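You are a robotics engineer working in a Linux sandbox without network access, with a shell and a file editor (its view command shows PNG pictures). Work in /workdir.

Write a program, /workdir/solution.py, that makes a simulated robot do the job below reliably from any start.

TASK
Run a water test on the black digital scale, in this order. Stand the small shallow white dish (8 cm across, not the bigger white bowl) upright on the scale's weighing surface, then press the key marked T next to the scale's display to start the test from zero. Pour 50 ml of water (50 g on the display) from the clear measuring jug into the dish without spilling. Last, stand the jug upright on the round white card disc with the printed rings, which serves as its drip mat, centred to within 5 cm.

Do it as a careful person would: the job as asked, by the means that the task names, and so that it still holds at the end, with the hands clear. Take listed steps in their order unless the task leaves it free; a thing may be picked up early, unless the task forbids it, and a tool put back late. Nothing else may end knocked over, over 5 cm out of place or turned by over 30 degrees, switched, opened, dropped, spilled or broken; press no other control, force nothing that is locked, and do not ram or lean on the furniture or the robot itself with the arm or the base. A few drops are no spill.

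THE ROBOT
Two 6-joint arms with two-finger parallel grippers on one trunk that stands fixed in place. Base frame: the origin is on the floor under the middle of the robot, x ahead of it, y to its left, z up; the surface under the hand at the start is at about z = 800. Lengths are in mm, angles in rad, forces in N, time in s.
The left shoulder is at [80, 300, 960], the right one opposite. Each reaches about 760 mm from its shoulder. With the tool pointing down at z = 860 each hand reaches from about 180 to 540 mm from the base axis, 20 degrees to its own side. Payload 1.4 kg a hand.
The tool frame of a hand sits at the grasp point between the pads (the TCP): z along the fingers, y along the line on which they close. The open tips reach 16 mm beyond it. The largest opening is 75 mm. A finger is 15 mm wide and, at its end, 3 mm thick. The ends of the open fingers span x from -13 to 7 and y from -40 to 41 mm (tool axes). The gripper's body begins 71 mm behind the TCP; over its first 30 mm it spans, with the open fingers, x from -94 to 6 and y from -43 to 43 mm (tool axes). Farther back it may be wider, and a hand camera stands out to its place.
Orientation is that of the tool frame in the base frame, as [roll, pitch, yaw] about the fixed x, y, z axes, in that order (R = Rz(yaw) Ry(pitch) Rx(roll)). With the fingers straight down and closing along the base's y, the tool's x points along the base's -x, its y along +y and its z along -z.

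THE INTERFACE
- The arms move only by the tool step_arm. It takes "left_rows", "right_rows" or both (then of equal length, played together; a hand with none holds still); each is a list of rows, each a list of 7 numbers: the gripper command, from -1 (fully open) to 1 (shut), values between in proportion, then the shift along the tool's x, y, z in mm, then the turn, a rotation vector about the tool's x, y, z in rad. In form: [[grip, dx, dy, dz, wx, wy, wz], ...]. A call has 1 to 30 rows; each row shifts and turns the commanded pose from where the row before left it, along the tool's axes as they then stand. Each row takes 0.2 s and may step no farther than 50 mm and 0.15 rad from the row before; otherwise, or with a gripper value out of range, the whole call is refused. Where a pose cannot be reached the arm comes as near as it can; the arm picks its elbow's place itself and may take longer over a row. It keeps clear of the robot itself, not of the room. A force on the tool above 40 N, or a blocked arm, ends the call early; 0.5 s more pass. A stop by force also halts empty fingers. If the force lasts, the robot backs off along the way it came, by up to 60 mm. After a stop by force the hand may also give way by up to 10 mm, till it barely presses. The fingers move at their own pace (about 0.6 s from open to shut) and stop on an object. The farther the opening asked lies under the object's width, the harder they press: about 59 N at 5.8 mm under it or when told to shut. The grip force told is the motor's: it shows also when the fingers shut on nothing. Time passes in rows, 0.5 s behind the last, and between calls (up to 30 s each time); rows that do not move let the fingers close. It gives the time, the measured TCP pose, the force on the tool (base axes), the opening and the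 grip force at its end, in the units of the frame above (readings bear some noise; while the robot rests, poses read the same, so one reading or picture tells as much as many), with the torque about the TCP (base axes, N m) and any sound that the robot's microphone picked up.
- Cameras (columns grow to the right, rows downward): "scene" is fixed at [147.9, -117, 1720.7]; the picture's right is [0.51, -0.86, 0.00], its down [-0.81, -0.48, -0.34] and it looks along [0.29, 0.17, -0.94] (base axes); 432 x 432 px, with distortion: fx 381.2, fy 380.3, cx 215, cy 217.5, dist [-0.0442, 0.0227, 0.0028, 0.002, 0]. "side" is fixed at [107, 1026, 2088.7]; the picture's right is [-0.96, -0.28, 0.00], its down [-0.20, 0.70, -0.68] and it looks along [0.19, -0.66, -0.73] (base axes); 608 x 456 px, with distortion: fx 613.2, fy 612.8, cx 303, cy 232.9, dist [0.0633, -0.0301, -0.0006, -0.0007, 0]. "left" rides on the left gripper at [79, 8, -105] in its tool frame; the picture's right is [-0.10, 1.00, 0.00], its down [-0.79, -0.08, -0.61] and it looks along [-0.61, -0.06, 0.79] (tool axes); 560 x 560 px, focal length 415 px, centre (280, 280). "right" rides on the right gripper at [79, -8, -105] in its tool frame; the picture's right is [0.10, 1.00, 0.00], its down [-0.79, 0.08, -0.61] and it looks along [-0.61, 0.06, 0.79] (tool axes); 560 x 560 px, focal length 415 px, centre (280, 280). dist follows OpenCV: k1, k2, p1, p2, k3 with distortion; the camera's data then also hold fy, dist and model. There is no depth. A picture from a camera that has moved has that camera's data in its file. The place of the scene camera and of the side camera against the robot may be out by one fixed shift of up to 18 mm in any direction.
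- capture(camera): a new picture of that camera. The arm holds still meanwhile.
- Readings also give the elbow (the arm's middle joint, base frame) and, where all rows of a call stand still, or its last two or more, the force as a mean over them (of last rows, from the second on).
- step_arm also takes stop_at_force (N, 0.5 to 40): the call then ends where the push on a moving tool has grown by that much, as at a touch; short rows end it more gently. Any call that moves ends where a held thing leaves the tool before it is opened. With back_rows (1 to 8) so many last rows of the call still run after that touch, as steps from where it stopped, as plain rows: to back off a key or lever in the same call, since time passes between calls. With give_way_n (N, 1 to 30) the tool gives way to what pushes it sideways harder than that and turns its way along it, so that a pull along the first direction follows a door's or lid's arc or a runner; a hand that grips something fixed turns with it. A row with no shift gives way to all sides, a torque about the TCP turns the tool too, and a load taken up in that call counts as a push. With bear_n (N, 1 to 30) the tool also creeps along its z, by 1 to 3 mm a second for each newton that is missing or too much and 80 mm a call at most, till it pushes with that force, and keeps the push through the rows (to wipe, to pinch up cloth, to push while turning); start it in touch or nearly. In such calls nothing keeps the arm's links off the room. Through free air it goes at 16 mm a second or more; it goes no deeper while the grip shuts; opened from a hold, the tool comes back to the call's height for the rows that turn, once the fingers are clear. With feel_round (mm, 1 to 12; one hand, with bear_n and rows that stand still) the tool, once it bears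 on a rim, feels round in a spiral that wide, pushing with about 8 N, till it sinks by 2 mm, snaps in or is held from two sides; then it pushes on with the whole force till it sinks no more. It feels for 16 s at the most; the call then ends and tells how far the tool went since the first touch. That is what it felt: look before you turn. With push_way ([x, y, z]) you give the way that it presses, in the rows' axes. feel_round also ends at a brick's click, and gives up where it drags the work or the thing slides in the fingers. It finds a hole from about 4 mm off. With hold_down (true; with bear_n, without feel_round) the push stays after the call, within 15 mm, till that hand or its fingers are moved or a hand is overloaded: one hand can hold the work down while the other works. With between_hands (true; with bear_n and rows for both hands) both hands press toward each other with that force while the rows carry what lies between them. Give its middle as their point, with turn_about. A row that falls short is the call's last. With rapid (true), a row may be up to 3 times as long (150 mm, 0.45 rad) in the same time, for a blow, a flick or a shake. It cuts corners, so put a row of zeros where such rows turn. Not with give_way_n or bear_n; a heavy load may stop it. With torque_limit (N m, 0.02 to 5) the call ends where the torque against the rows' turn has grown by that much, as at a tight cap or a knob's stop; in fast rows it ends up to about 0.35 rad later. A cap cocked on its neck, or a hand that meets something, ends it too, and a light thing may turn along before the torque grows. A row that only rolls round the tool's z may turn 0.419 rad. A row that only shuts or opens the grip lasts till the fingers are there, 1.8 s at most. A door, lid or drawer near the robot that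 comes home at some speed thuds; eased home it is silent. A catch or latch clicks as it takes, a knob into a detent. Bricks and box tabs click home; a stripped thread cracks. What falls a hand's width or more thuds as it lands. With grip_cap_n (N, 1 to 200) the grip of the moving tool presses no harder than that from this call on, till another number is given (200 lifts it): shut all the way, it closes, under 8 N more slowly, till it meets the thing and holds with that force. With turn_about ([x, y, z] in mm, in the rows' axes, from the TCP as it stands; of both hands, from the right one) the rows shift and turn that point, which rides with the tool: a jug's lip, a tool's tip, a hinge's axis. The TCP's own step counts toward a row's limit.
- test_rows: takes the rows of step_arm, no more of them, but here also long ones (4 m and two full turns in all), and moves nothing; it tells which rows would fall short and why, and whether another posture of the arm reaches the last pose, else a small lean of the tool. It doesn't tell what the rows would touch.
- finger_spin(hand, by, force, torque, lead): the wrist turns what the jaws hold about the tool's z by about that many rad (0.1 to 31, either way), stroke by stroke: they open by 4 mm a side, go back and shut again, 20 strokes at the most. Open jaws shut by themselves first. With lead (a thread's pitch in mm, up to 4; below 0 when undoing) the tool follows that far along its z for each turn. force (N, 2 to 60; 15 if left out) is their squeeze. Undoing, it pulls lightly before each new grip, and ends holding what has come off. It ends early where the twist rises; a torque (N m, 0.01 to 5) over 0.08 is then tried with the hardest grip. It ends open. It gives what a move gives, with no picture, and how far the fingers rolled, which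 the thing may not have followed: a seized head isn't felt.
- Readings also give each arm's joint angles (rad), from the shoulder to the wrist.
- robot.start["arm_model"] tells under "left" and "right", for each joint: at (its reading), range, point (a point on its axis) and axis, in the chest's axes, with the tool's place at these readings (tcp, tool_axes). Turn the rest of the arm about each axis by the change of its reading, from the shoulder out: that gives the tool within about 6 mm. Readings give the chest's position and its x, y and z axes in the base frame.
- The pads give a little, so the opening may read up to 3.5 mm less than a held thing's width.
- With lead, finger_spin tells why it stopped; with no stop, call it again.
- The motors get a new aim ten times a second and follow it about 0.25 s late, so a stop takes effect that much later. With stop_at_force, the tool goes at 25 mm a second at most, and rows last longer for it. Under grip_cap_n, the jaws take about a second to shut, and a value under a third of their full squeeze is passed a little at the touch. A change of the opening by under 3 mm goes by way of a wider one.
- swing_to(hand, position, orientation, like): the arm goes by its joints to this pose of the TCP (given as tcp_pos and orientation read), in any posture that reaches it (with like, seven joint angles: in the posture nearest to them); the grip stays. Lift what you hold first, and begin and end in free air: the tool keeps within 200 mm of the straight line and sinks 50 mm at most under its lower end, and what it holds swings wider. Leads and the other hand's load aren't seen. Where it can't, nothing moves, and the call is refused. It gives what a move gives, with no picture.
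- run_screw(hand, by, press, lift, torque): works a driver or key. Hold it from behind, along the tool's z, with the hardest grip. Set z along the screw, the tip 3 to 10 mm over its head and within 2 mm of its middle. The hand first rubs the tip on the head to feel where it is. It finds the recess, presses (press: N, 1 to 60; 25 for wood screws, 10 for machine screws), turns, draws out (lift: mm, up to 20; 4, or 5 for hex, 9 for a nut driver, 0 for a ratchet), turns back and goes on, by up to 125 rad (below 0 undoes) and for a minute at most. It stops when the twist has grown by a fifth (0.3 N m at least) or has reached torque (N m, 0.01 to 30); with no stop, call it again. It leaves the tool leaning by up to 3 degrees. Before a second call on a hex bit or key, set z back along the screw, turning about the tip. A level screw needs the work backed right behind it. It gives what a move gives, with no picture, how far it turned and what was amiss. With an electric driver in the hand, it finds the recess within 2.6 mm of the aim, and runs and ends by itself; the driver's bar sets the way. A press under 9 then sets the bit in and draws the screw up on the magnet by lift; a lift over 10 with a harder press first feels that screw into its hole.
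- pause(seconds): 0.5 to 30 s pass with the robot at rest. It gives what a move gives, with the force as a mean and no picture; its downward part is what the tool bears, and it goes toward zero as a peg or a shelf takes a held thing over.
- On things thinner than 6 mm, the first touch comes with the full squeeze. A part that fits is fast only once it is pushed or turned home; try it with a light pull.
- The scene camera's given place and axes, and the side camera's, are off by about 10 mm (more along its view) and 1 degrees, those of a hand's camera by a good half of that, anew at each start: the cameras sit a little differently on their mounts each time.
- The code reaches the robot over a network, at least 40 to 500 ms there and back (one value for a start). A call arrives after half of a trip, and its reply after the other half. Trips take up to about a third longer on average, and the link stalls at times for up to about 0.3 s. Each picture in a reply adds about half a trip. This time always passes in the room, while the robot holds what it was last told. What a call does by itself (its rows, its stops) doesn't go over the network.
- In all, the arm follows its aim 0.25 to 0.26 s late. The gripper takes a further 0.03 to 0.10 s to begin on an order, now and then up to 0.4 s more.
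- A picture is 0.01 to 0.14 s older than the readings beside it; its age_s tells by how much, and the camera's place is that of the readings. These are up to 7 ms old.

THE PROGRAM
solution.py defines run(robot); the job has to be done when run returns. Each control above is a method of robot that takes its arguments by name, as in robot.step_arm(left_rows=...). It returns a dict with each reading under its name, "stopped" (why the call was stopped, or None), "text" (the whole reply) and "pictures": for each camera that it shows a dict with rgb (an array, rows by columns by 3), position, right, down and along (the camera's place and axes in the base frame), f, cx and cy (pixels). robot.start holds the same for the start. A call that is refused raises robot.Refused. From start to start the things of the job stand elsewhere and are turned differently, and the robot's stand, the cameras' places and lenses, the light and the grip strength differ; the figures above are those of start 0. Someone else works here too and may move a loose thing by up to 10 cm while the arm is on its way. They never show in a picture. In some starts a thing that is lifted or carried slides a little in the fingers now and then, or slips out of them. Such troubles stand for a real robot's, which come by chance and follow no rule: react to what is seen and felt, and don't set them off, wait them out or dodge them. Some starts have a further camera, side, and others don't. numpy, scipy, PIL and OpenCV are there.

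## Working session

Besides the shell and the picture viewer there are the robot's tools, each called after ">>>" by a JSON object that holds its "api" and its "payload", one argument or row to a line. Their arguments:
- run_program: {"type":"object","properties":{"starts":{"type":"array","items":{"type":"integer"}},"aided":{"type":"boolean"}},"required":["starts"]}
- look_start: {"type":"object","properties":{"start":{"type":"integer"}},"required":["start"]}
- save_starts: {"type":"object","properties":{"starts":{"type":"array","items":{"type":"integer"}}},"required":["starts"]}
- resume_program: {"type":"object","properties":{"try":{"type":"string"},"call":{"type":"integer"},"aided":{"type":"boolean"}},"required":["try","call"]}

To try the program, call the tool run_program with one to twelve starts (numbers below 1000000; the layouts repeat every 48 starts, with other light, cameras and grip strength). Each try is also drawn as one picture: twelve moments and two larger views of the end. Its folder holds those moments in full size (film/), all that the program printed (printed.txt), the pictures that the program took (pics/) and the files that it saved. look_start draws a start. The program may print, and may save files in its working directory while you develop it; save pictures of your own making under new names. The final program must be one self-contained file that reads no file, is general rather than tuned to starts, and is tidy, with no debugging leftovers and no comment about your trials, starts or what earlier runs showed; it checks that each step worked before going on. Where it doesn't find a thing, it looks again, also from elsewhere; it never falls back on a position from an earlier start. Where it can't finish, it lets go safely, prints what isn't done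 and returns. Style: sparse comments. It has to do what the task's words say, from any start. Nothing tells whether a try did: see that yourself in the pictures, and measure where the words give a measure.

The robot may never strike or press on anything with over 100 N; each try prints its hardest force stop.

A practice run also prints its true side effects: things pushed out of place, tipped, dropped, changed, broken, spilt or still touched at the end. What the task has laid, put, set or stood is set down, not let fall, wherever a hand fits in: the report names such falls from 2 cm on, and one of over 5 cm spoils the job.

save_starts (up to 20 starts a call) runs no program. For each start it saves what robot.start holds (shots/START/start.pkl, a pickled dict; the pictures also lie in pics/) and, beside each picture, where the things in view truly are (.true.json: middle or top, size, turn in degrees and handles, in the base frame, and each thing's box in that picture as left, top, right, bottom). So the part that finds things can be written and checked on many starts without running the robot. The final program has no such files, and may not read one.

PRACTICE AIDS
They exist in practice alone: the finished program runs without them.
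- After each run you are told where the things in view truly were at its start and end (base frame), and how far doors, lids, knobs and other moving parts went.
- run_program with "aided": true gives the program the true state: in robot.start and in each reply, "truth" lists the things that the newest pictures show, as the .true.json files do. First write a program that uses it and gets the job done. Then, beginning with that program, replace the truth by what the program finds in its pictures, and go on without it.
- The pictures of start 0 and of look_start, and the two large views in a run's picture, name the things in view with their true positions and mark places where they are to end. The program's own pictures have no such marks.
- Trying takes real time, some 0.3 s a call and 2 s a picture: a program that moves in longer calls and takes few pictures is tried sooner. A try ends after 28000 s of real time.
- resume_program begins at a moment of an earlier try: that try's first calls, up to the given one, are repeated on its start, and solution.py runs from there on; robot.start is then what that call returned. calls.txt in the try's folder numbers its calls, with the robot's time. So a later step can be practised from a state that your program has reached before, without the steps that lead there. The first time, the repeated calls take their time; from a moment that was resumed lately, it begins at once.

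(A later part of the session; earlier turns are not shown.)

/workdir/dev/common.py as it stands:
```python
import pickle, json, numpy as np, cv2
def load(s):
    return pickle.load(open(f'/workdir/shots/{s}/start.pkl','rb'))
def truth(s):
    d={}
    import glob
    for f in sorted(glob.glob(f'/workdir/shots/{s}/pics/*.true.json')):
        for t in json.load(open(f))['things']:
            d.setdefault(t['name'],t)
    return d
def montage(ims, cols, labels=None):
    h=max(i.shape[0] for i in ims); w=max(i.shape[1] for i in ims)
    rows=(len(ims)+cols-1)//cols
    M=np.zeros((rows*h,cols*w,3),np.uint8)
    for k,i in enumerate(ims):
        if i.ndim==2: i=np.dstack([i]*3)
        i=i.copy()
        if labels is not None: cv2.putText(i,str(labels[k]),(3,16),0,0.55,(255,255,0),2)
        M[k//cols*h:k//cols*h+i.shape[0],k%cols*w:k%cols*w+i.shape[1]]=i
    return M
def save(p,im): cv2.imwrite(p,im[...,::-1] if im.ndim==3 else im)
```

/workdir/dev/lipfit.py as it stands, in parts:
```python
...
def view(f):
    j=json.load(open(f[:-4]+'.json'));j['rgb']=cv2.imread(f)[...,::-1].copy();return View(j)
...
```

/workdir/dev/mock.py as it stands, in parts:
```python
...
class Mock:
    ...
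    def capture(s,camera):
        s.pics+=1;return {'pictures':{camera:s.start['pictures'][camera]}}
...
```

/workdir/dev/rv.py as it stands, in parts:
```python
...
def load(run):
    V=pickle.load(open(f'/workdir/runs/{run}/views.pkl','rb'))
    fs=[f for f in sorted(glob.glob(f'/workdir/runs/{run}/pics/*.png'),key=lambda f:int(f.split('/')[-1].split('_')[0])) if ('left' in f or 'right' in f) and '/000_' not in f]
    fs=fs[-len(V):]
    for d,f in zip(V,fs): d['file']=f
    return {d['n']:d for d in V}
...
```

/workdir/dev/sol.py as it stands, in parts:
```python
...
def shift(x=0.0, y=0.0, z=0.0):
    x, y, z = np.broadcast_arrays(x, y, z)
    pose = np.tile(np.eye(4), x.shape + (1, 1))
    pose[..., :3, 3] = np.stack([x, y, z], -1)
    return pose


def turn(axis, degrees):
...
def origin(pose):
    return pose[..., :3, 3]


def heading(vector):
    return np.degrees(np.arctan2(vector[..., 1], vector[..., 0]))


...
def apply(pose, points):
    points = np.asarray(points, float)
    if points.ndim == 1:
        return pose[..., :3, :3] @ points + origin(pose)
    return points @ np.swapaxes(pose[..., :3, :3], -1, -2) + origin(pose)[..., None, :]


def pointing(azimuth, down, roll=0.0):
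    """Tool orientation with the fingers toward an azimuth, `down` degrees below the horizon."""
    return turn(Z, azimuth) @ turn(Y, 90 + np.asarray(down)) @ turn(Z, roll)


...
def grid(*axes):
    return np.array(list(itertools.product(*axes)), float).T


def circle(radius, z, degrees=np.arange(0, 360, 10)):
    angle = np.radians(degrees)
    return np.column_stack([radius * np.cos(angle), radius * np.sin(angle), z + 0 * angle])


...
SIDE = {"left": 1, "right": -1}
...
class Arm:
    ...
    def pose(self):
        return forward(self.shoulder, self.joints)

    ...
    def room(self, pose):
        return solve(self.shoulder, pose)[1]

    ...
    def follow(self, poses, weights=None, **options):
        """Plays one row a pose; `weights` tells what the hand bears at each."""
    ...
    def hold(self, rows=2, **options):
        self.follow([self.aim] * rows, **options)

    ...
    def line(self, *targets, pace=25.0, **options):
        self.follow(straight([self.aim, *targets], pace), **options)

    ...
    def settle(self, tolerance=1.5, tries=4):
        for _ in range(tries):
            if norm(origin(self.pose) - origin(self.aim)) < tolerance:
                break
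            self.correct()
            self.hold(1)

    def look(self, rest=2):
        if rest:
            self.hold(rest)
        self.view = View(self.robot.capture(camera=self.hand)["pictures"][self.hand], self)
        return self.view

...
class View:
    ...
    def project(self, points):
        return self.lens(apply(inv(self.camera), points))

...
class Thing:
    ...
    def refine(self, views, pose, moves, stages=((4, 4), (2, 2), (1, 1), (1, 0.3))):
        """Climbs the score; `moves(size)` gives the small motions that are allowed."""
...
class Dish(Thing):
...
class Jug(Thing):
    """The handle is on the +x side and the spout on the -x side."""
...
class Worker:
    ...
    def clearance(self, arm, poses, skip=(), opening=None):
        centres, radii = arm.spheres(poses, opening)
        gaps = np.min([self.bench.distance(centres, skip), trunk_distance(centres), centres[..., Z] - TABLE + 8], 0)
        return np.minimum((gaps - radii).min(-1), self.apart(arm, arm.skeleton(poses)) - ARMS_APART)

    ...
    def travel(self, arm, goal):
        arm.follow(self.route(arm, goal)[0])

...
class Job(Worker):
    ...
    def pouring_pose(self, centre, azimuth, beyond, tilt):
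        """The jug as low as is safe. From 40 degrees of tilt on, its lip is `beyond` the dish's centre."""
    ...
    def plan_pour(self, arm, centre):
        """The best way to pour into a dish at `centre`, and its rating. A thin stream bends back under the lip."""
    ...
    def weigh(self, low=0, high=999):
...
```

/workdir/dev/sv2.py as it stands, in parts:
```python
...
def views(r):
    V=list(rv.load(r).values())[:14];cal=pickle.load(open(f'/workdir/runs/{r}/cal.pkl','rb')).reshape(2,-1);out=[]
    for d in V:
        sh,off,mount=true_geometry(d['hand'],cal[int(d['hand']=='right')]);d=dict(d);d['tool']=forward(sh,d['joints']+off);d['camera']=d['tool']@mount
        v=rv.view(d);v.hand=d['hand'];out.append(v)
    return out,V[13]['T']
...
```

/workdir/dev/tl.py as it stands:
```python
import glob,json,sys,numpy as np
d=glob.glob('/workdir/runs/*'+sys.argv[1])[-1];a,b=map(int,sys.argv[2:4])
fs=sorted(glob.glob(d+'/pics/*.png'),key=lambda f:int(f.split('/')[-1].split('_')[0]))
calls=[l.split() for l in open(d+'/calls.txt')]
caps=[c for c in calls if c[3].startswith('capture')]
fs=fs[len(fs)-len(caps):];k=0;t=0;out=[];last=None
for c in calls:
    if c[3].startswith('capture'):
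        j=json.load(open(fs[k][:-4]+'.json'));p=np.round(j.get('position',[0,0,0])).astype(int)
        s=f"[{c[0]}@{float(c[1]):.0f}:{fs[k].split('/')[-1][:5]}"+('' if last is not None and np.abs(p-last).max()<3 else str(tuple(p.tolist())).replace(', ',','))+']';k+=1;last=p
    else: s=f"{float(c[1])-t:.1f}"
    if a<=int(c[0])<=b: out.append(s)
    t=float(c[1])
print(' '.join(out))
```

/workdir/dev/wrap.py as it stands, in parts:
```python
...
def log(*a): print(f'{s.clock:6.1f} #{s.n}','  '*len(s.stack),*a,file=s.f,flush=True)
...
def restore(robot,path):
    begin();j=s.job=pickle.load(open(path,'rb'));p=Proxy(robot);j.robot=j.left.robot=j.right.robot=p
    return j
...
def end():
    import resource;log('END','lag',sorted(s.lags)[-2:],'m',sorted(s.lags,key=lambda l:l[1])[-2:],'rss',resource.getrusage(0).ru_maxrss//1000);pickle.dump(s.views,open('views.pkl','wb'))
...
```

```bash
cd /workdir && cp dev/good_076.py solution.py; grep -n "def route" -A42 dev/sol.py; grep -n "    def room" -A22 dev/sol.py; grep -n "    def sag" -A10 dev/sol.py
```

```text
940:    def route(self, arm, goal):
941-        """The lowest way for the empty hand that keeps clear, and the clearance that it lacks."""
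942-        routes = [arm.sweep(arm.aim, goal)]
943-        for height in (950, 1000, 1040, 1080):
944-            stops = [arm.raised(pose, max(height, pose[2, 3])) for pose in (arm.aim, goal)]
945-            routes.append(arm.sweep(arm.aim, *stops, goal))
946-        routes.append(arm.sweep(arm.aim, stops[0], forward(arm.shoulder, PARK), stops[1], goal))
947-        ends = self.clearance(arm, np.array([arm.aim, goal]))
948-        lacks = []
949-        for route in routes:
950-            away = norm(origin(route)[:, None] - origin(np.array([arm.aim, goal])), axis=-1)
951-            needed = np.minimum((ends - 3 + 0.15 * away).min(1), 35)
952-            lacks.append(max(np.max(needed - self.clearance(arm, route)), 0))
953-        return routes[np.argmin(lacks)], min(lacks)
954-
955-    def travel(self, arm, goal):
956-        arm.follow(self.route(arm, goal)[0])
957-
958-    def travel_to_best(self, arm, goals, rating, what):
959-        """Goes to the goal that rates best once the way there is counted in."""
960-        routes = {}
961-        while (choice := best(rating, what)) not in routes:
962-            routes[choice], lack = self.route(arm, goals[choice])
963-            rating[choice] -= lack / 5
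964-        arm.follow(routes[choice])
965-
966-    def park(self, arm):
967-        arm.opening = FULL_GAP
968-        if np.abs(arm.solve(arm.aim) - PARK).max() > 3:
969-            self.travel(arm, forward(arm.shoulder, PARK))
970-
971-    def resting(self, thing, x, y, yaw):
972-        """How a thing rests at a place: on the bench, on the scale, or leaning on the scale's edge."""
973-        place = shift(x, y, TABLE)
974-        if thing not in (self.dish, self.jug):
975-            return place @ turn(Z, yaw)
976-        local = apply(inv(self.scale.pose), origin(place))[..., :2]
977-        out = local - np.clip(local, -Scale.HALF, Scale.HALF)
978-        gap, away = norm(out, axis=-1), turn(Z, facing(self.scale.pose) + heading(out))
979-        lean = np.degrees(np.arctan2(Scale.height, gap + thing.foot)) * (gap > 0) * (gap < thing.foot - 6)
980-        leaning = away @ shift(thing.foot) @ turn(Y, lean) @ shift(-thing.foot) @ inv(away)
981-        return place @ shift(z=Scale.height * (gap == 0)) @ leaning @ turn(Z, yaw)
982-
253:    def room(self, pose):
254-        return solve(self.shoulder, pose)[1]
255-
256-    def adopt(self, errors):
257-        joints = self.solve(self.aim) - self.offset
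258-        self.shoulder, self.offset, self.mount = true_geometry(self.hand, errors)
259-        self.aim = forward(self.shoulder, joints + self.offset)
260-
261-    def forearm(self, poses):
262-        return apply(chain(self.shoulder, self.solve(poses))[2], np.linspace((-60, 0, 0), LINKS[2], 5))
263-
264-    def spheres(self, poses, opening=None):
265-        """Centres and radii that outline the hand, its camera and the forearm."""
266-        corners = np.vstack(hand_parts(opening or self.opening))
267-        bulk = np.array([(*origin(self.mount) + [2, 0, -9], 17), (45, 0, -114, 10), (10, 0, -114, 12),
268-                         (-44, 0, -120, 32), (-44, 0, -166, 40), (-90, 0, -166, 40)])
269-        centres = np.concatenate([apply(poses, np.vstack([corners, bulk[:, :3]])), self.forearm(poses)], -2)
270-        return centres, np.r_[np.zeros(len(corners)), bulk[:, 3], np.full(5, 40.0)]
271-
272-    def skeleton(self, poses):
273-        points = [(0, 0, -20), (-45, 0, -75), (50, 0, -110), (-44, 0, -166)]
274-        if self.held:
275-            points.append(apply(inv(self.grip), (0, 0, 0.7 * self.held.height)))
290:    def sag(self, poses, thing, grip):
291-        """How far a held thing pulls the tool from its command."""
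292-        joints = self.solve(poses)
293-        load = gravity_torque(chain(self.shoulder, joints), [(6, apply(inv(grip), thing.weight_at), thing.weight)])
294-        return norm(origin(forward(self.shoulder, joints - SOFTNESS * load)) - origin(poses), axis=-1)
295-
296-    def follow(self, poses, weights=None, **options):
297-        """Plays one row a pose; `weights` tells what the hand bears at each."""
298-        rows = []
299-        for pose, weight in zip(poses, [self.weight] * len(poses) if weights is None else weights):
300-            command = self.command(pose, weight)
```

```bash
cd /workdir && python3 - <<'E'
import sys,glob; sys.path.insert(0,'dev')
from common import *
fs=sorted(glob.glob('runs/083_start8533/pics/*.png'))[-3:];print(fs)
save('/tmp/m.png',montage([cv2.resize(cv2.imread(f)[...,::-1],(420,420)) for f in fs],3))
E
python3 dev/tl.py 8435 95 230; echo; python3 dev/tl.py 8730 90 200
```

```text
['runs/083_start8533/pics/094_scene.png', 'runs/083_start8533/pics/095_side.png', 'runs/083_start8533/pics/096_left.png']
[95@159:113_l(560,141,1027)] 1.3 [97@161:115_l(575,139,991)] 1.2 [99@162:117_l(583,131,970)] 1.3 3.3 3.2 0.8 1.0 [105@172:124_l(658,147,960)] 3.0 1.7 2.6 1.8 1.0 [111@182:131_l(540,194,1126)] 1.6 0.9 [114@184:135_l(505,186,1034)] 2.4 1.6 0.8 0.8 0.7 0.8 1.6 1.6 1.0 [124@196:146_l(524,195,985)] [125@196:147_l] [126@196:148_l] [127@196:149_l] 5.1 3.3 1.0 [131@206:154_r(287,-294,1149)] 2.6 1.0 [134@210:157_r(352,-86,1133)] 3.0 4.3 0.9 [138@218:162_l(215,59,1042)] [139@218:163_l] 1.3 [141@219:165_l] 1.3 [143@221:167_l] 1.4 [145@222:169_l] 1.3 [147@224:171_l] 2.3 4.3 6.7 1.6 2.6 3.0 3.1 0.9 [156@248:182_r(318,-183,1150)] 5.7 1.0 [159@255:185_r(367,-402,1170)] 5.9 3.4 1.0 [163@265:190_l(298,126,1144)] [164@265:191_l] 1.3 [166@267:193_l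] 1.2 [168@268:195_l] 1.2 [170@269:197_l] 1.3 [172@271:199_l] 0.9 0.8 0.7 0.8 2.4 3.4 6.9 5.2 1.8 2.5 2.5 0.9 [185@300:214_r(284,-190,1134)] 3.7 0.9 [188@304:217_r(423,-399,1177)] 4.4 4.7 1.0 [192@314:222_l(346,-66,1137)] [193@315:223_l] 1.6 [195@316:225_l] 1.6 [197@318:227_l] 1.1 [199@319:229_l] 1.1 [201@320:231_l] 0.8 2.4 4.6 3.7 0.9 [207@333:238_l(523,323,1163)] 6.4 [209@339:240_l] 1.9 0.8 0.7 [213@343:244_l] [214@343:245_l] 1.2 0.8 [217@345:248_l] 0.9 [219@346:251_l] 0.8 [221@347:253_l] 0.8 [223@348:255_l] 0.8 [225@349:257_l] 0.9 [227@350:259_l] 0.8 [229@351:261_l] 0.8

0.8 1.6 1.7 1.0 [94@155:112_l(506,272,1016)] [95@155:113_l] [96@156:114_l] [97@156:115_l] 4.8 3.2 1.0 [101@165:120_r(312,-224,1135)] 3.0 1.0 [104@169:123_r(328,-30,1119)] 5.9 4.5 1.0 [108@180:128_l(474,94,1164)] [109@180:129_l] 1.3 [111@182:131_l] 1.4 [113@183:133_l] 1.3 [115@185:136_l] 1.3 [117@186:138_l] 0.9 0.8 0.8 0.8 2.2 4.4 7.0 3.1 1.6 2.6 3.6 3.0 1.0 [131@218:154_r(303,-196,1135)] 5.7 1.0 [134@225:158_r(402,-403,1168)] 3.7 4.6 1.0 [138@234:162_l(417,28,1127)] [139@234:163_l] 1.3 [141@236:166_l] 1.4 [143@237:168_l] 1.3 [145@238:170_l] 1.3 [147@240:172_l] 0.9 0.8 0.8 0.8 2.2 4.6 5.7 1.8 2.6 3.1 1.0 [159@264:186_r(270,-90,1134)] 5.4 1.0 [162@271:189_r(332,-303,1174)] 2.5 4.3 1.0 [166@279:194_l(293,38,1124)] [167@279:195_l] 1.8 [169@281:197_l] 1.8 [171@282:199_l] 1.1 [173@284:201_l] 1.1 [175@285:203_l] 0.9 0.8 0.8 2.2 4.2 3.8 1.0 [183@299:212_l(470,365,1212)] 7.3 [185@306:214_l] 2.0 0.8 0.8 [189@310:219_l] [190@310:220_l] 1.3 0.8 [193@312:223_l] 0.9 [195@313:225_l] 0.9 [197@314:227_l] 0.8 [199@315:229_l] 0.9
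```

View /tmp/m.png

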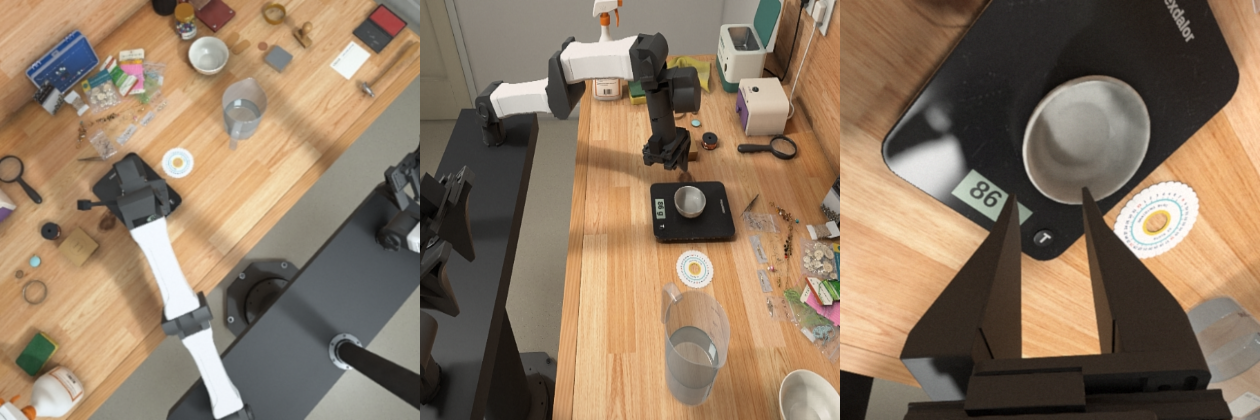

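```bash
cd /workdir && sed -n 148,152p runs/079_start8435/calls.txt; sed -n 122,127p runs/080_start8730/calls.txt; cat > solution.py <<'E'
def run(robot):
    print("\n".join(l for l in robot.start["text"].split("\n") if not l.startswith(("left", "chest"))))
    for c in ("scene", "left", "right"):
        robot.capture(camera=c)
E
```

```text
148 225.8 s step_arm
149 230.1 s step_arm
150 236.8 s step_arm
151 238.4 s step_arm
152 241.0 s step_arm
122 191.5 s step_arm
123 195.9 s step_arm
124 202.9 s step_arm
125 206.0 s step_arm
126 207.6 s step_arm
127 210.2 s step_arm
```

>>> {"api": "resume_program", "payload": {
  "try": "079_start8435",
  "call": 150
}}

```text
start 8435: the program ran to its end; ended at 237 s after 3 calls; force stops 0; side effects: none; picture: runs/084_start8435/film.png
truly, at the start (base frame, mm): dip dish middle [438.0, 282.0, 815.0], turned 161.0 degrees; kitchen scale pan top [658.0, 40.0, 818.0], turned -90.0 degrees; kitchen scale tare button middle [554.0, -15.0, 819.0], slid to -0.0 (shut 0.0, open 2.0); measuring jug middle [477.0, -268.0, 872.0], turned 117.0 degrees; braiding disc middle [588.0, -258.0, 801.0], turned 107.0 degrees; spray bottle middle [405.0, 525.0, 935.0], turned -180.0 degrees; gift box lid middle [645.0, 255.0, 824.0], turned -86.0 degrees; gift box middle [645.0, 255.0, 815.0], turned -86.0 degrees; sponge middle [515.0, 525.0, 816.0]; spray bottle trigger middle [442.0, 525.0, 1025.0], turned to -0.0 degrees (shut 0.0, open 20.0); silver bangle middle [645.0, 430.0, 804.0], turned -90.0 degrees; resin pendant middle [713.0, 373.0, 803.0], turned -30.0 degrees; copper wire reel middle [740.0, 285.0, 810.0], turned -90.0 degrees; silver ring middle [715.0, 430.0, 803.0], turned -90.0 degrees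; kitchen scale middle [640.0, 40.0, 809.0], turned -90.0 degrees; steel bench block middle [645.0, -570.0, 810.0], turned -85.0 degrees
truly, at the end (base frame, mm): dip dish middle [656.0, 41.0, 833.0], turned 101.0 degrees; kitchen scale pan top [658.0, 40.0, 818.0], turned -90.0 degrees; kitchen scale tare button middle [554.0, -15.0, 819.0], slid to -0.0 (shut 0.0, open 2.0); measuring jug middle [486.0, -196.0, 872.0], turned 161.0 degrees; braiding disc middle [588.0, -258.0, 801.0], turned 107.0 degrees; kitchen scale middle [640.0, 40.0, 809.0], turned -90.0 degrees; spray bottle trigger middle [442.0, 525.0, 1025.0], turned to -0.0 degrees (shut 0.0, open 20.0); spray bottle middle [405.0, 525.0, 935.0], turned -180.0 degrees; crimp bead packet middle [795.0, -146.0, 802.0], turned -90.0 degrees; crimp tube packet middle [803.0, -68.0, 804.0], turned -90.0 degrees; drop earring middle [820.0, -120.0, 806.0], turned -90.0 degrees; eye pin bag middle [818.0, -208.0, 801.0], turned -90.0 degrees; toggle bar middle [831.0, -151.0, 802.0], turned -90.0 degrees; earring hook middle [842.0, -128.0, 801.0], turned to 0.0 degrees (shut 0.0, open 80.0); head pin middle [815.0, 4.0, 803.0], turned -90.0 degrees; head pin middle [813.0, 12.0, 803.0], turned -90.0 degrees
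truly, parts that move: kitchen scale tare button slides from 0 (shut) to 2 (open) mm: -0 at the start, -0 to 1.3 on the way, -0 at the end; spray bottle trigger turns from 0 (shut) to 20 (open) degrees: -0 at the start, -0 to -0 on the way, -0 at the end; tweezer leg turns from 0 (shut) to 8 (open) degrees: -0 at the start, -0 to -0 on the way, -0 at the end; amber bracelet first link turns from 0 (shut) to 100 (open) degrees: -0 at the start, -0 to -0 on the way, -0 at the end; amber bracelet second link turns from 0 (shut) to 100 (open) degrees: -0 at the start, -0 to -0 on the way, -0 at the end; dark bracelet last link turns from 0 (shut) to 100 (open) degrees: -0 at the start, -0 to -0 on the way, -0 at the end; green bag zip turns from 0 (shut) to 80 (open) degrees: -0 at the start, -0 to -0 on the way, -0 at the end; earring hook turns from 0 (shut) to 80 (open) degrees: 0 at the start, 0 to 0 on the way, 0 at the end
clock: 236.8
right_tcp_pos: [477.6, -139.8, 987.2]
right_orientation: [-3.044, 0.665, -2.348]
right_force: [5.8, 0.9, 3.4]
right_ft_torque: [0.0, 0.09, 0.07]
right_finger_gap: 0.0
right_grasp_force: 45.2
right_joint angles: [0.332, 0.241, 0.0, 1.62, 0.632, 1.384, -0.365]
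right_elbow: [138.2, -273.1, 1216.0]
right joints allow a turn about the tool's z of: [2.443, -1.745]
stopped in row 30 (right hand): the held thing left the tool; the commanded pose is now the measured one
```

>>> {"api": "resume_program", "payload": {
  "try": "080_start8730",
  "call": 125
}}

```text
start 8730: the program ran to its end; ended at 206 s after 3 calls; force stops 0; side effects: none; picture: runs/085_start8730/film.png
truly, at the start (base frame, mm): dip dish middle [364.0, 234.0, 815.0], turned -68.0 degrees; kitchen scale pan top [608.0, 140.0, 818.0], turned -90.0 degrees; kitchen scale tare button middle [504.0, 85.0, 819.0], slid to -0.0 (shut 0.0, open 2.0); measuring jug middle [487.0, -167.0, 872.0], turned 78.0 degrees; braiding disc middle [589.0, -197.0, 801.0], turned 91.0 degrees; gift box lid middle [595.0, 355.0, 824.0], turned -86.0 degrees; gift box middle [595.0, 355.0, 815.0], turned -86.0 degrees; kitchen scale middle [590.0, 140.0, 809.0], turned -90.0 degrees; copper wire reel middle [690.0, 385.0, 810.0], turned -90.0 degrees; silver bangle middle [595.0, 530.0, 804.0], turned -90.0 degrees; resin pendant middle [663.0, 473.0, 803.0], turned -30.0 degrees; spray bottle middle [355.0, 625.0, 935.0], turned -180.0 degrees; sponge middle [465.0, 625.0, 816.0]; steel bench block middle [595.0, -470.0, 810.0], turned -85.0 degrees; chasing hammer middle [323.0, -697.0, 812.0], turned 88.0 degrees; spray bottle trigger middle [392.0, 625.0, 1025.0], turned to -0.0 degrees (shut 0.0, open 20.0)
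truly, at the end (base frame, mm): dip dish middle [599.0, 127.0, 833.0], turned -77.0 degrees; kitchen scale pan top [608.0, 140.0, 818.0], turned -90.0 degrees; kitchen scale tare button middle [504.0, 85.0, 819.0], slid to -0.0 (shut 0.0, open 2.0); measuring jug middle [471.0, -184.0, 872.0], turned 2.0 degrees; braiding disc middle [589.0, -197.0, 801.0], turned 91.0 degrees; crimp bead packet middle [745.0, -46.0, 802.0], turned -90.0 degrees; eye pin bag middle [768.0, -108.0, 801.0], turned -90.0 degrees; kitchen scale middle [590.0, 140.0, 809.0], turned -90.0 degrees; bead bowl middle [745.0, -310.0, 826.0], turned -90.0 degrees; eye pin bag zip middle [788.0, -110.0, 801.0], turned to -0.0 degrees (shut 0.0, open 80.0); drop earring middle [770.0, -20.0, 806.0], turned -90.0 degrees; toggle bar middle [781.0, -51.0, 802.0], turned -90.0 degrees; crimp tube packet middle [753.0, 32.0, 804.0], turned -90.0 degrees; dark bracelet last link middle [795.0, -67.0, 802.0], turned to -0.0 degrees (shut 0.0, open 100.0); cord hank middle [807.0, -99.0, 807.0], turned -90.0 degrees; green zip bag middle [812.0, -109.0, 807.0], turned -90.0 degrees
truly, parts that move: kitchen scale tare button slides from 0 (shut) to 2 (open) mm: -0 at the start, -0 to 1.2 on the way, -0 at the end; spray bottle trigger turns from 0 (shut) to 20 (open) degrees: -0 at the start, -0 to -0 on the way, -0 at the end; tweezer leg turns from 0 (shut) to 8 (open) degrees: -0 at the start, -0 to -0 on the way, -0 at the end; green bag zip turns from 0 (shut) to 80 (open) degrees: -0 at the start, -0 to -0 on the way, -0 at the end; head pin bag zip turns from 0 (shut) to 80 (open) degrees: -0 at the start, -0 to -0 on the way, -0 at the end; amber bracelet first link turns from 0 (shut) to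 100 (open) degrees: -0 at the start, -0 to -0 on the way, -0 at the end; dark bracelet last link turns from 0 (shut) to 100 (open) degrees: -0 at the start, -0 to -0 on the way, -0 at the end; eye pin bag zip turns from 0 (shut) to 80 (open) degrees: -0 at the start, -0 to -0 on the way, -0 at the end
clock: 206.0
right_tcp_pos: [478.5, -142.4, 977.6]
right_orientation: [-3.126, 0.623, 2.862]
right_force: [4.9, 3.2, 1.7]
right_ft_torque: [-0.03, 0.0, -0.08]
right_finger_gap: 0.0
right_grasp_force: 45.4
right_joint angles: [0.456, 0.368, 0.0, 1.452, 0.841, 1.984, 0.637]
right_elbow: [163.0, -249.0, 1206.0]
right joints allow a turn about the tool's z of: [1.396, -2.793]
stopped in row 13 (right hand): the held thing left the tool; the commanded pose is now the measured one
```

```bash
cd /workdir && cp dev/good_076.py solution.py; python3 - <<'E'
import sys,glob; sys.path.insert(0,'dev')
from common import *
fs=sorted(glob.glob('runs/084_*/pics/*.png'))[-3:]+sorted(glob.glob('runs/085_*/pics/*.png'))[-3:];print(fs)
save('/tmp/m.png',montage([cv2.resize(cv2.imread(f)[...,::-1],(420,420)) for f in fs],3))
E
```

```text
['runs/084_start8435/pics/178_scene.png', 'runs/084_start8435/pics/179_left.png', 'runs/084_start8435/pics/180_right.png', 'runs/085_start8730/pics/150_scene.png', 'runs/085_start8730/pics/151_left.png', 'runs/085_start8730/pics/152_right.png']
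```

View /tmp/m.png

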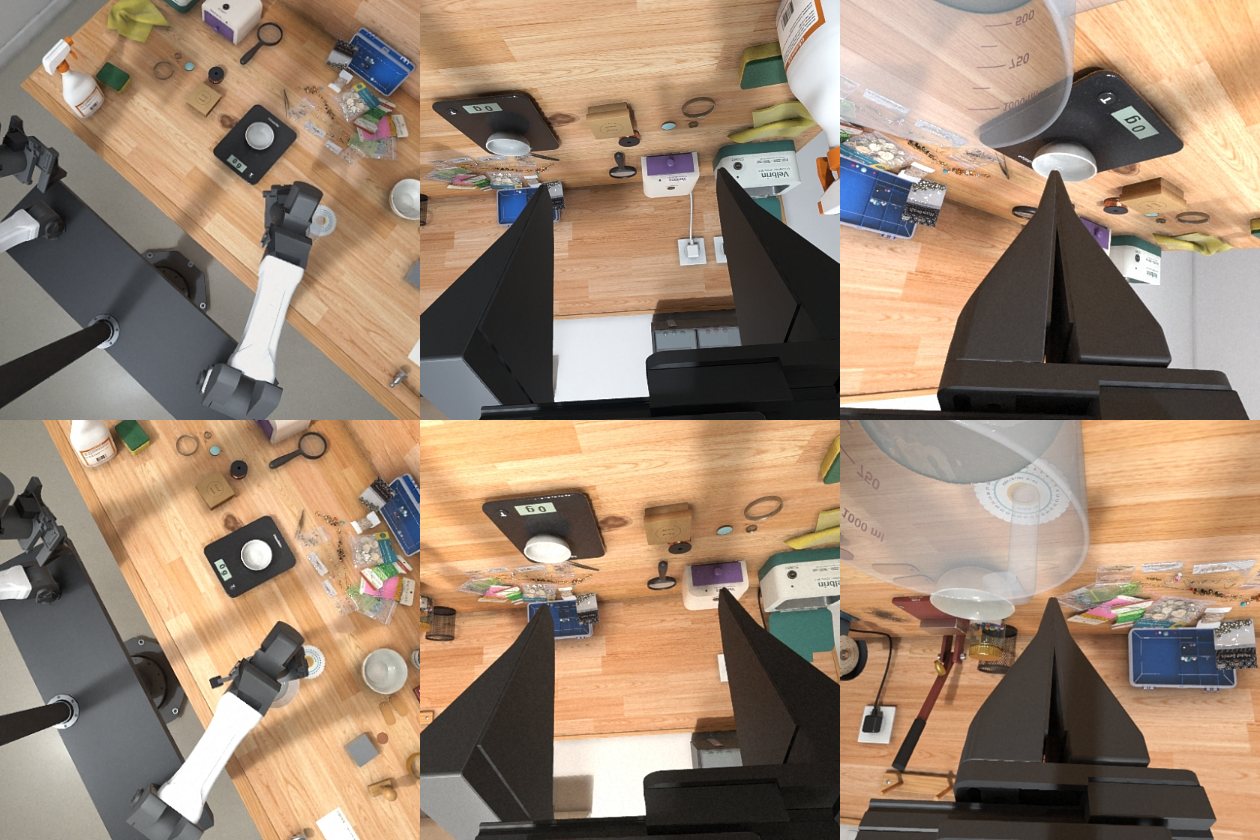

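```bash
cd /workdir && cat runs/074_start902/solution.py; cat runs/074_start902/log.txt | head; cat >> dev/expw.py <<'E'
def viewfrom(j,spot,az,around,dist,up):
    w=j.watcher;target=spot+[0,0,45]
    want=target+apply(turn(Z,az+around*SIDE[w.hand]),(dist,0,up))
    a,down,roll,row=grid(range(-90,91,5),range(20,91,5),range(-90,91,10),(.2,.3))
    poses=pointing(heading(target-want)+a,down,roll)
    rays=np.column_stack([0*row,-row,1+0*row])*np.hypot(dist,up)
    poses[:,:3,3]=target-apply(poses@w.mount,rays[:,None])[:,0]
    d=norm(origin(poses@w.mount)-want,axis=1);k=np.argsort(d)[:3000];poses,d=poses[k],d[k]
    ok=(w.room(poses)>2)&(j.clearance(w,poses)>0)
    d=d+1e4*~ok
    return poses[np.argmin(d)],d.min()
def film4(snap,plan,view=(0,170,130),dz=0,roll=0,side=0):
    def run(robot):
        j=W.restore(robot,snap);arm=j.pourer;j.poor_eyes=[]
        way=j.plan_pour(arm,origin(j.dish.pose))[0]
        def at(x):
            P=j.pouring_pose(*way,x);F=shift(*apply(P,Jug.LIP))@turn(Z,way[1])
            return shift(z=dz)@F@shift(y=side)@turn(X,roll)@inv(F)@P@arm.grip
        def tip(*t): arm.follow([at(x) for x in t])
        p,d=viewfrom(j,origin(j.dish.pose),way[1],*view);W.log('view',d);j.travel(j.watcher,p)
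        arm.line(at(42),at(49),pace=4);arm.settle(1,3)
        W.log('lip',apply(arm.pose@inv(arm.grip),Jug.LIP),'dish',origin(j.dish.pose),way)
        for tilts,per,dt in plan:
            tip(*tilts)
            for _ in range(per): j.watcher.look(0);time.sleep(dt)
        arm.hold(5);j.watcher.look(0)
        W.end()
    return run
E
cd dev; python3 - <<'E'
import pickle,sol,expw
from sol import *
j=pickle.load(open('/workdir/runs/061_start902/snap163.pkl','rb'))
way=j.plan_pour(j.pourer,origin(j.dish.pose))[0];print(way)
for v in ((0,170,130),(0,120,180),(0,80,200),(10,170,100)):
    p,d=expw.viewfrom(j,origin(j.dish.pose),way[1],*v);print(v,d,apply(turn(Z,-way[1]),origin(p@j.watcher.mount)-way[0]))
E
```

```text
import sys; sys.path.insert(0,'/workdir/dev')
import expw,numpy as np
run=expw.film3('/workdir/runs/061_start902/snap163.pkl',[([50,51,52,52.6],2,.1),([55.6],10,.08),([52,49,45,40,36],2,.1)],dz=13)
 268.8 #0  side 41.13008580359362
 277.4 #5  settled off [ 0.8  0.6 -0.2] [-0.1  0.1  0. ] gap 9.6 lag 53 held err [-0.6 -0.9 -1.5] tilt 49/49 yaw -2 [816.0, 1043.0]
 277.4 #5  lip [650.6 101.6 909.5] dish [644.8  85.9 818. ] (array([644.8,  85.9, 818. ]), np.float64(71.0409533580752), np.float64(16.0))
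 285.3 #24  END lag [(54, -11, 23), (54, -8, 20)] m [(54, -11, 23), (54, -8, 20)] rss 165
(array([644.8,  85.9, 818. ]), np.float64(71.0409533580752), np.float64(14.0))
(0, 170, 130) 56.324925383992216 [184.7  48.6 150.6]
(0, 120, 180) 10005.769800484162 [123.5   3.7 227.8]
(0, 80, 200) 10009.498859621714 [ 83.2  -0.4 253.9]
(10, 170, 100) 42.23641114552769 [188.5  47.4 113.1]
```

```bash
cd /workdir && cat > solution.py <<'E'
import sys; sys.path.insert(0,'/workdir/dev')
import expw,numpy as np
run=expw.film4('/workdir/runs/061_start902/snap163.pkl',[([50,51,52,52.6],1,.1),([53.6],12,.1),([54.6],12,.1),([55.4],14,.1),([52,49],2,.1)],view=(0,170,130))
E
```

```text
(no output)
```

>>> {"api": "resume_program", "payload": {
  "try": "061_start902",
  "call": 163,
  "aided": true
}}

```text
start 902: the program ran to its end; ended at 288 s after 51 calls; force stops 0; side effects: jug tipped; jug is still touched; picture: runs/086_start902/film.png
truly, at the start (base frame, mm): dip dish middle [527.0, 301.0, 815.0], turned 173.0 degrees; kitchen scale pan top [658.0, 90.0, 818.0], turned -90.0 degrees; kitchen scale tare button middle [554.0, 35.0, 819.0], slid to -0.0 (shut 0.0, open 2.0); measuring jug middle [521.0, -178.0, 872.0], turned 56.0 degrees; braiding disc middle [723.0, -172.0, 801.0], turned 89.0 degrees; spray bottle middle [405.0, 575.0, 935.0], turned -180.0 degrees; spray bottle trigger middle [442.0, 575.0, 1025.0], turned to -0.0 degrees (shut 0.0, open 20.0); sponge middle [515.0, 575.0, 816.0]; steel bench block middle [645.0, -520.0, 810.0], turned -85.0 degrees; silver bangle middle [645.0, 480.0, 804.0], turned -90.0 degrees; gift box lid middle [645.0, 305.0, 824.0], turned -86.0 degrees
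truly, at the end (base frame, mm): dip dish middle [646.0, 87.0, 833.0], turned 131.0 degrees; kitchen scale pan top [658.0, 90.0, 818.0], turned -90.0 degrees; kitchen scale tare button middle [554.0, 35.0, 819.0], slid to -0.0 (shut 0.0, open 2.0); measuring jug middle [613.0, -6.0, 907.0], turned -107.0 degrees; braiding disc middle [723.0, -172.0, 801.0], turned 89.0 degrees; kitchen scale middle [640.0, 90.0, 809.0], turned -90.0 degrees; gift box lid middle [645.0, 305.0, 824.0], turned -86.0 degrees; gift box middle [645.0, 305.0, 815.0], turned -86.0 degrees; tweezers middle [812.0, 107.0, 803.0], turned -90.0 degrees; tweezer leg middle [823.0, 109.0, 803.0], turned to -0.0 degrees (shut 0.0, open 8.0); copper wire reel middle [740.0, 335.0, 810.0], turned -90.0 degrees; head pin bag middle [831.0, 55.0, 803.0], turned -90.0 degrees; crimp tube packet middle [803.0, -18.0, 804.0], turned -90.0 degrees; crimp bead packet middle [795.0, -96.0, 802.0], turned -90.0 degrees; amber bracelet first link middle [880.0, 110.0, 801.0], turned to -0.0 degrees (shut 0.0, open 100.0); head pin bag zip middle [864.0, 51.0, 803.0], turned to -0.0 degrees (shut 0.0, open 80.0)
truly, parts that move: kitchen scale tare button slides from 0 (shut) to 2 (open) mm: -0 at the start, -0 to -0 on the way, -0 at the end; spray bottle trigger turns from 0 (shut) to 20 (open) degrees: -0 at the start, -0 to -0 on the way, -0 at the end; dark bracelet last link turns from 0 (shut) to 100 (open) degrees: -0 at the start, -0 to -0 on the way, -0 at the end; eye pin bag zip turns from 0 (shut) to 80 (open) degrees: -0 at the start, -0 to -0 on the way, -0 at the end; tweezer leg turns from 0 (shut) to 8 (open) degrees: -0 at the start, -0 to -0 on the way, -0 at the end; head pin bag zip turns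 from 0 (shut) to 80 (open) degrees: -0 at the start, -0 to -0 on the way, -0 at the end; amber bracelet first link turns from 0 (shut) to 100 (open) degrees: -0 at the start, -0 to -0 on the way, -0 at the end
```

```bash
cd /workdir && cp dev/good_076.py solution.py; cat runs/086*/log.txt; python3 - <<'E'
import sys,glob; sys.path.insert(0,'dev')
from common import *
fs=sorted(glob.glob('runs/086_*/pics/*left.png'));print(len(fs))
save('/tmp/m.png',cv2.imread(fs[-20])[...,::-1])
E
```

```text
 268.8 #0  view 56.324925383992216
 274.1 #3  settled off [0.4 0.9 0.1] [-0.2  0.   0.1] gap 9.6 lag 39 held err [-0.6  0.3 -1.2] tilt 49/50 yaw -2 [802.0, 1029.0]
 274.1 #3  lip [649.4  99.9 896.6] dish [644.8  85.9 818. ] (array([644.8,  85.9, 818. ]), np.float64(71.0409533580752), np.float64(14.0))
 288.2 #51  END lag [(51, -18, 47), (51, -15, 50)] m [(51, -18, 47), (51, -15, 50)] rss 165
43
```

View /tmp/m.png

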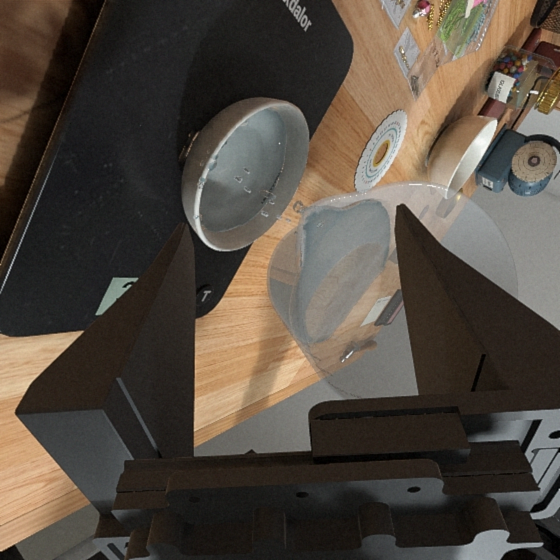

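```bash
cd /workdir && cat > dev/front.py <<'E'
import sys,glob,pickle; sys.path.insert(0,'/workdir/dev')
from common import *
from sol import *
from lipfit import view
d=glob.glob(f'/workdir/runs/{sys.argv[1]}_*')[0]
fs=sorted(glob.glob(d+'/pics/*left.png'));V=pickle.load(open(d+'/views.pkl','rb'));fs=fs[-len(V):]
c=origin(V[0]['poses']['dish']);az=71.04
v=view(fs[0]);v.given=V[0]['camera'];dish=Dish();dp=dish.refine([v],shift(*c),dish.slides)[0];print(c,origin(dp))
eye=origin(v.camera);t=origin(dp)+[0,0,40];f=(t-eye)/norm(t-eye);r=np.cross(f,[0,0,1]);r/=norm(r);u=np.cross(r,f)
xx,yy=np.meshgrid(np.arange(-57,57,.5),np.arange(55,-62,-.5));pts=t+xx[...,None]*r+yy[...,None]*u
ims=[]
def to(p):
    q=p-eye;k=norm(t-eye)/(q@f);return np.int32(np.c_[((q@r)*k+57)*2,(55-(q@u)*k)*2])
B=shift(*origin(dp))@turn(Z,az)
for fn,w in zip(fs,V):
    v=view(fn);v.given=w['camera'];px=np.float32(v.project(pts))
    im=np.uint8(255*np.clip(cv2.remap(v.rgb,px[...,0],px[...,1],2)/200,0,1)**.8)
    for p in to(apply(B,np.array([(14,0,z) for z in range(10,80,10)]))): cv2.circle(im,tuple(p.tolist()),1,(0,255,0),-1)
    ims.append(im)
save('/tmp/m.png',montage(ims[1:41],8,list(range(1,41))))
E
python3 dev/front.py 086
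```

```text
[644.76757429  85.91890134 818.        ] [643.76757429  87.61890134 818.        ]
```

View /tmp/m.png

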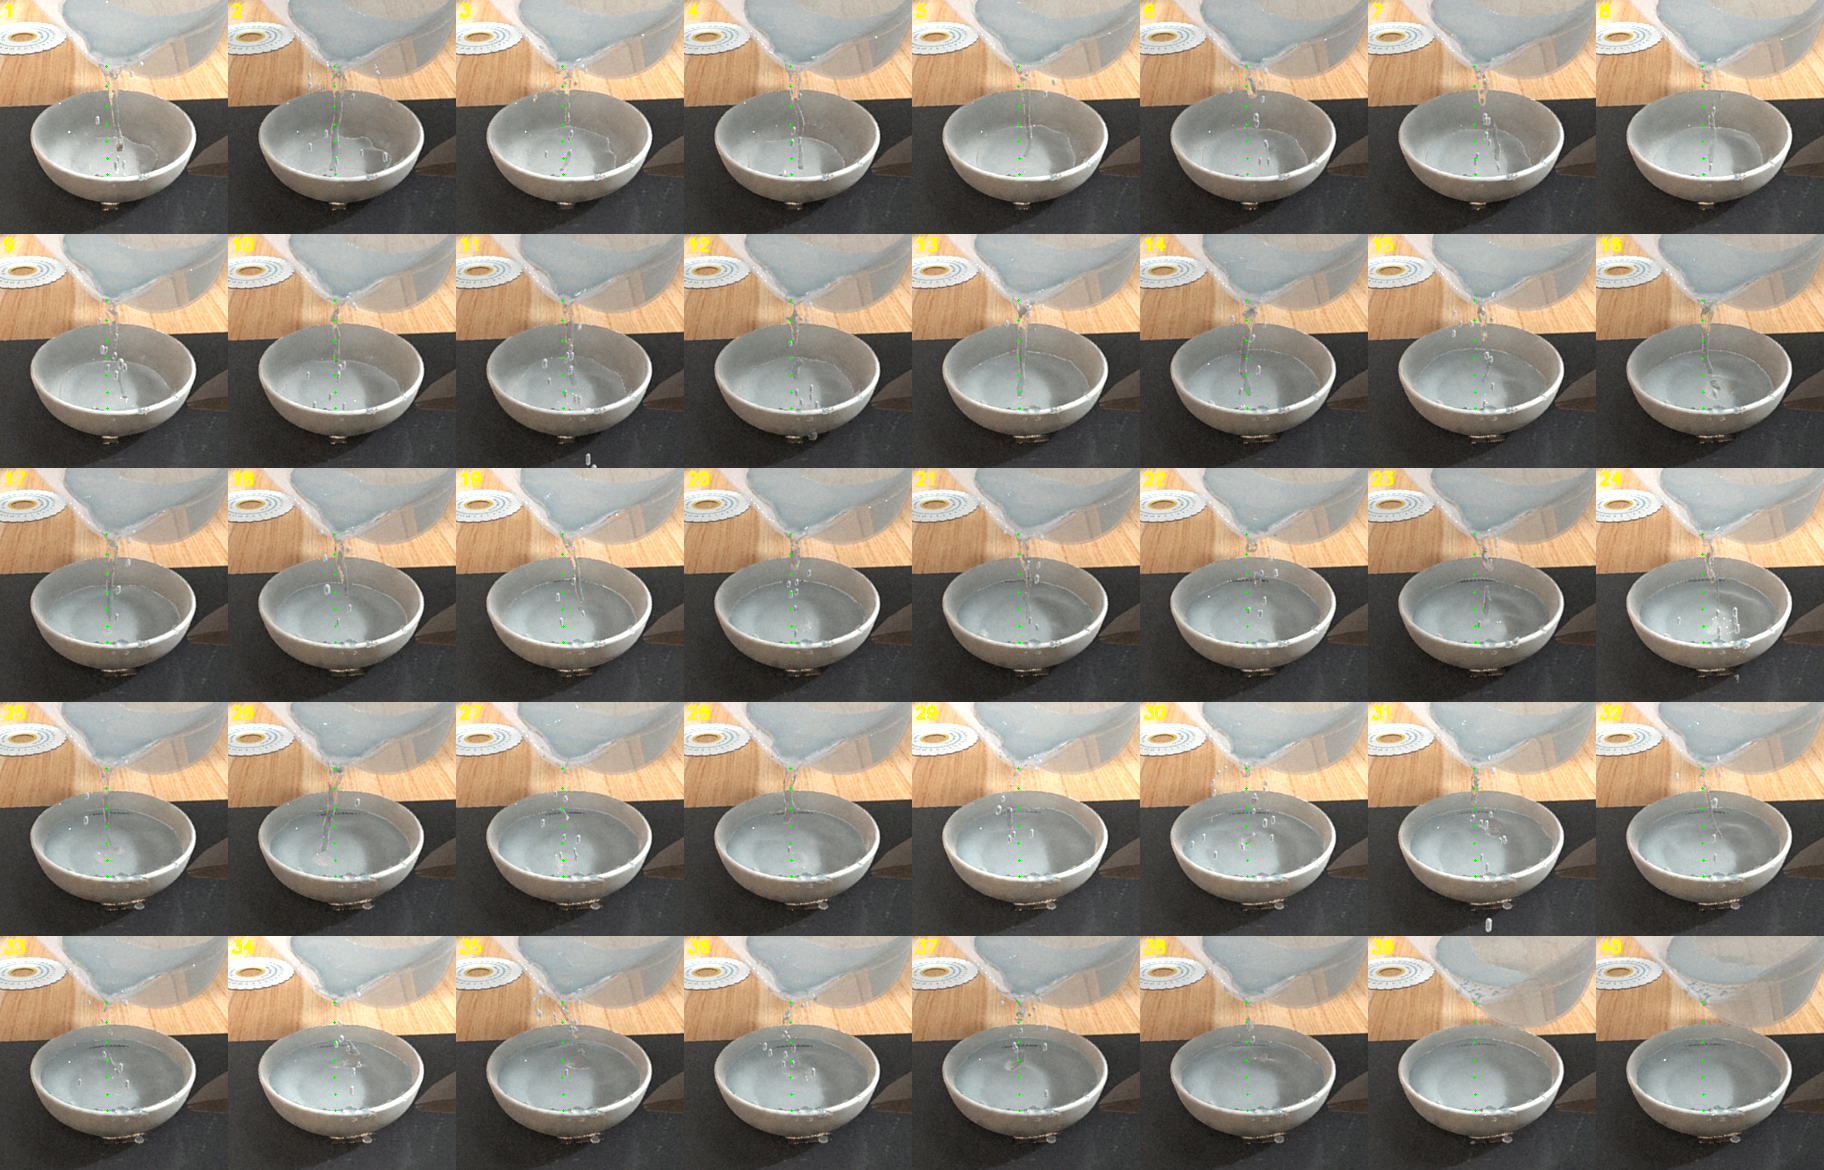

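```bash
cd /workdir && cat >> dev/expw.py <<'E'
def rate(flow,step,seed,dz=50,beyond=14,smooth=False,snap='/workdir/runs/061_start902/snap163.pkl'):
    def run(robot):
        j=W.restore(robot,snap);arm=j.pourer;j.poor_eyes=[]
        way=j.plan_pour(arm,origin(j.dish.pose))[0];way=(way[0],way[1]+seed*.7,beyond)
        def tip(*t): arm.follow([shift(z=dz)@j.pouring_pose(*way,x)@arm.grip for x in t])
        arm.line(*[shift(z=dz)@j.pouring_pose(*way,x)@arm.grip for x in (42,49)],pace=4);arm.settle(1,3)
        j.watcher.look(0)
        head=10*flow**(2/3);t0=52.0+head/20;end=t0+max(62-head*0,0)/20*.9
        n=int(round((end-t0)*20/flow/.2));per=max(int(round(step*20/flow/.2)),1)
        ts=t0+(np.arange(n) if smooth else np.arange(n)//per*per)*flow*.2/20
        tip(50,51,51.5,*[t0]*3,*ts,ts[-1]-3,ts[-1]-6,*[47]*6)
        j.watcher.look(0);j.weigh()
        W.end()
    return run
E
cat > dev/setx.sh <<'E'
printf "import sys; sys.path.insert(0,'/workdir/dev')\nimport expw\nrun=expw.$1\n" > /workdir/solution.py
E
sh dev/setx.sh 'rate(3,.5,0)'
```

```text
(no output)
```

>>> {"api": "resume_program", "payload": {
  "try": "061_start902",
  "call": 163
}}

```text
start 902: the program ran to its end; ended at 299 s after 11 calls; force stops 0; side effects: jug tipped; jug is still touched; picture: runs/087_start902/film.png
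truly, at the start (base frame, mm): dip dish middle [527.0, 301.0, 815.0], turned 173.0 degrees; kitchen scale pan top [658.0, 90.0, 818.0], turned -90.0 degrees; kitchen scale tare button middle [554.0, 35.0, 819.0], slid to -0.0 (shut 0.0, open 2.0); measuring jug middle [521.0, -178.0, 872.0], turned 56.0 degrees; braiding disc middle [723.0, -172.0, 801.0], turned 89.0 degrees; spray bottle middle [405.0, 575.0, 935.0], turned -180.0 degrees; spray bottle trigger middle [442.0, 575.0, 1025.0], turned to -0.0 degrees (shut 0.0, open 20.0); sponge middle [515.0, 575.0, 816.0]; steel bench block middle [645.0, -520.0, 810.0], turned -85.0 degrees; silver bangle middle [645.0, 480.0, 804.0], turned -90.0 degrees; gift box lid middle [645.0, 305.0, 824.0], turned -86.0 degrees
truly, at the end (base frame, mm): dip dish middle [646.0, 87.0, 833.0], turned 131.0 degrees; kitchen scale pan top [658.0, 90.0, 818.0], turned -90.0 degrees; kitchen scale tare button middle [554.0, 35.0, 819.0], slid to -0.0 (shut 0.0, open 2.0); measuring jug middle [615.0, -4.0, 967.0], turned -108.0 degrees; braiding disc middle [723.0, -172.0, 801.0], turned 89.0 degrees; kitchen scale middle [640.0, 90.0, 809.0], turned -90.0 degrees; crimp bead packet middle [795.0, -96.0, 802.0], turned -90.0 degrees; crimp tube packet middle [803.0, -18.0, 804.0], turned -90.0 degrees; drop earring middle [820.0, -70.0, 806.0], turned -90.0 degrees; gift box lid middle [645.0, 305.0, 824.0], turned -86.0 degrees; head pin middle [815.0, 57.0, 803.0], turned -90.0 degrees; toggle bar middle [831.0, -101.0, 802.0], turned -90.0 degrees; eye pin bag middle [818.0, -158.0, 801.0], turned -90.0 degrees; gift box middle [645.0, 305.0, 815.0], turned -86.0 degrees; head pin bag middle [831.0, 55.0, 803.0], turned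 -90.0 degrees; crystal bead earring middle [848.0, -51.0, 802.0], turned -90.0 degrees
truly, parts that move: kitchen scale tare button slides from 0 (shut) to 2 (open) mm: -0 at the start, -0 to -0 on the way, -0 at the end; spray bottle trigger turns from 0 (shut) to 20 (open) degrees: -0 at the start, -0 to -0 on the way, -0 at the end; dark bracelet last link turns from 0 (shut) to 100 (open) degrees: -0 at the start, -0 to -0 on the way, -0 at the end; eye pin bag zip turns from 0 (shut) to 80 (open) degrees: -0 at the start, -0 to -0 on the way, -0 at the end
```

```bash
cd /workdir && sh dev/setx.sh 'rate(7,1,0)'
```

```text
(no output)
```

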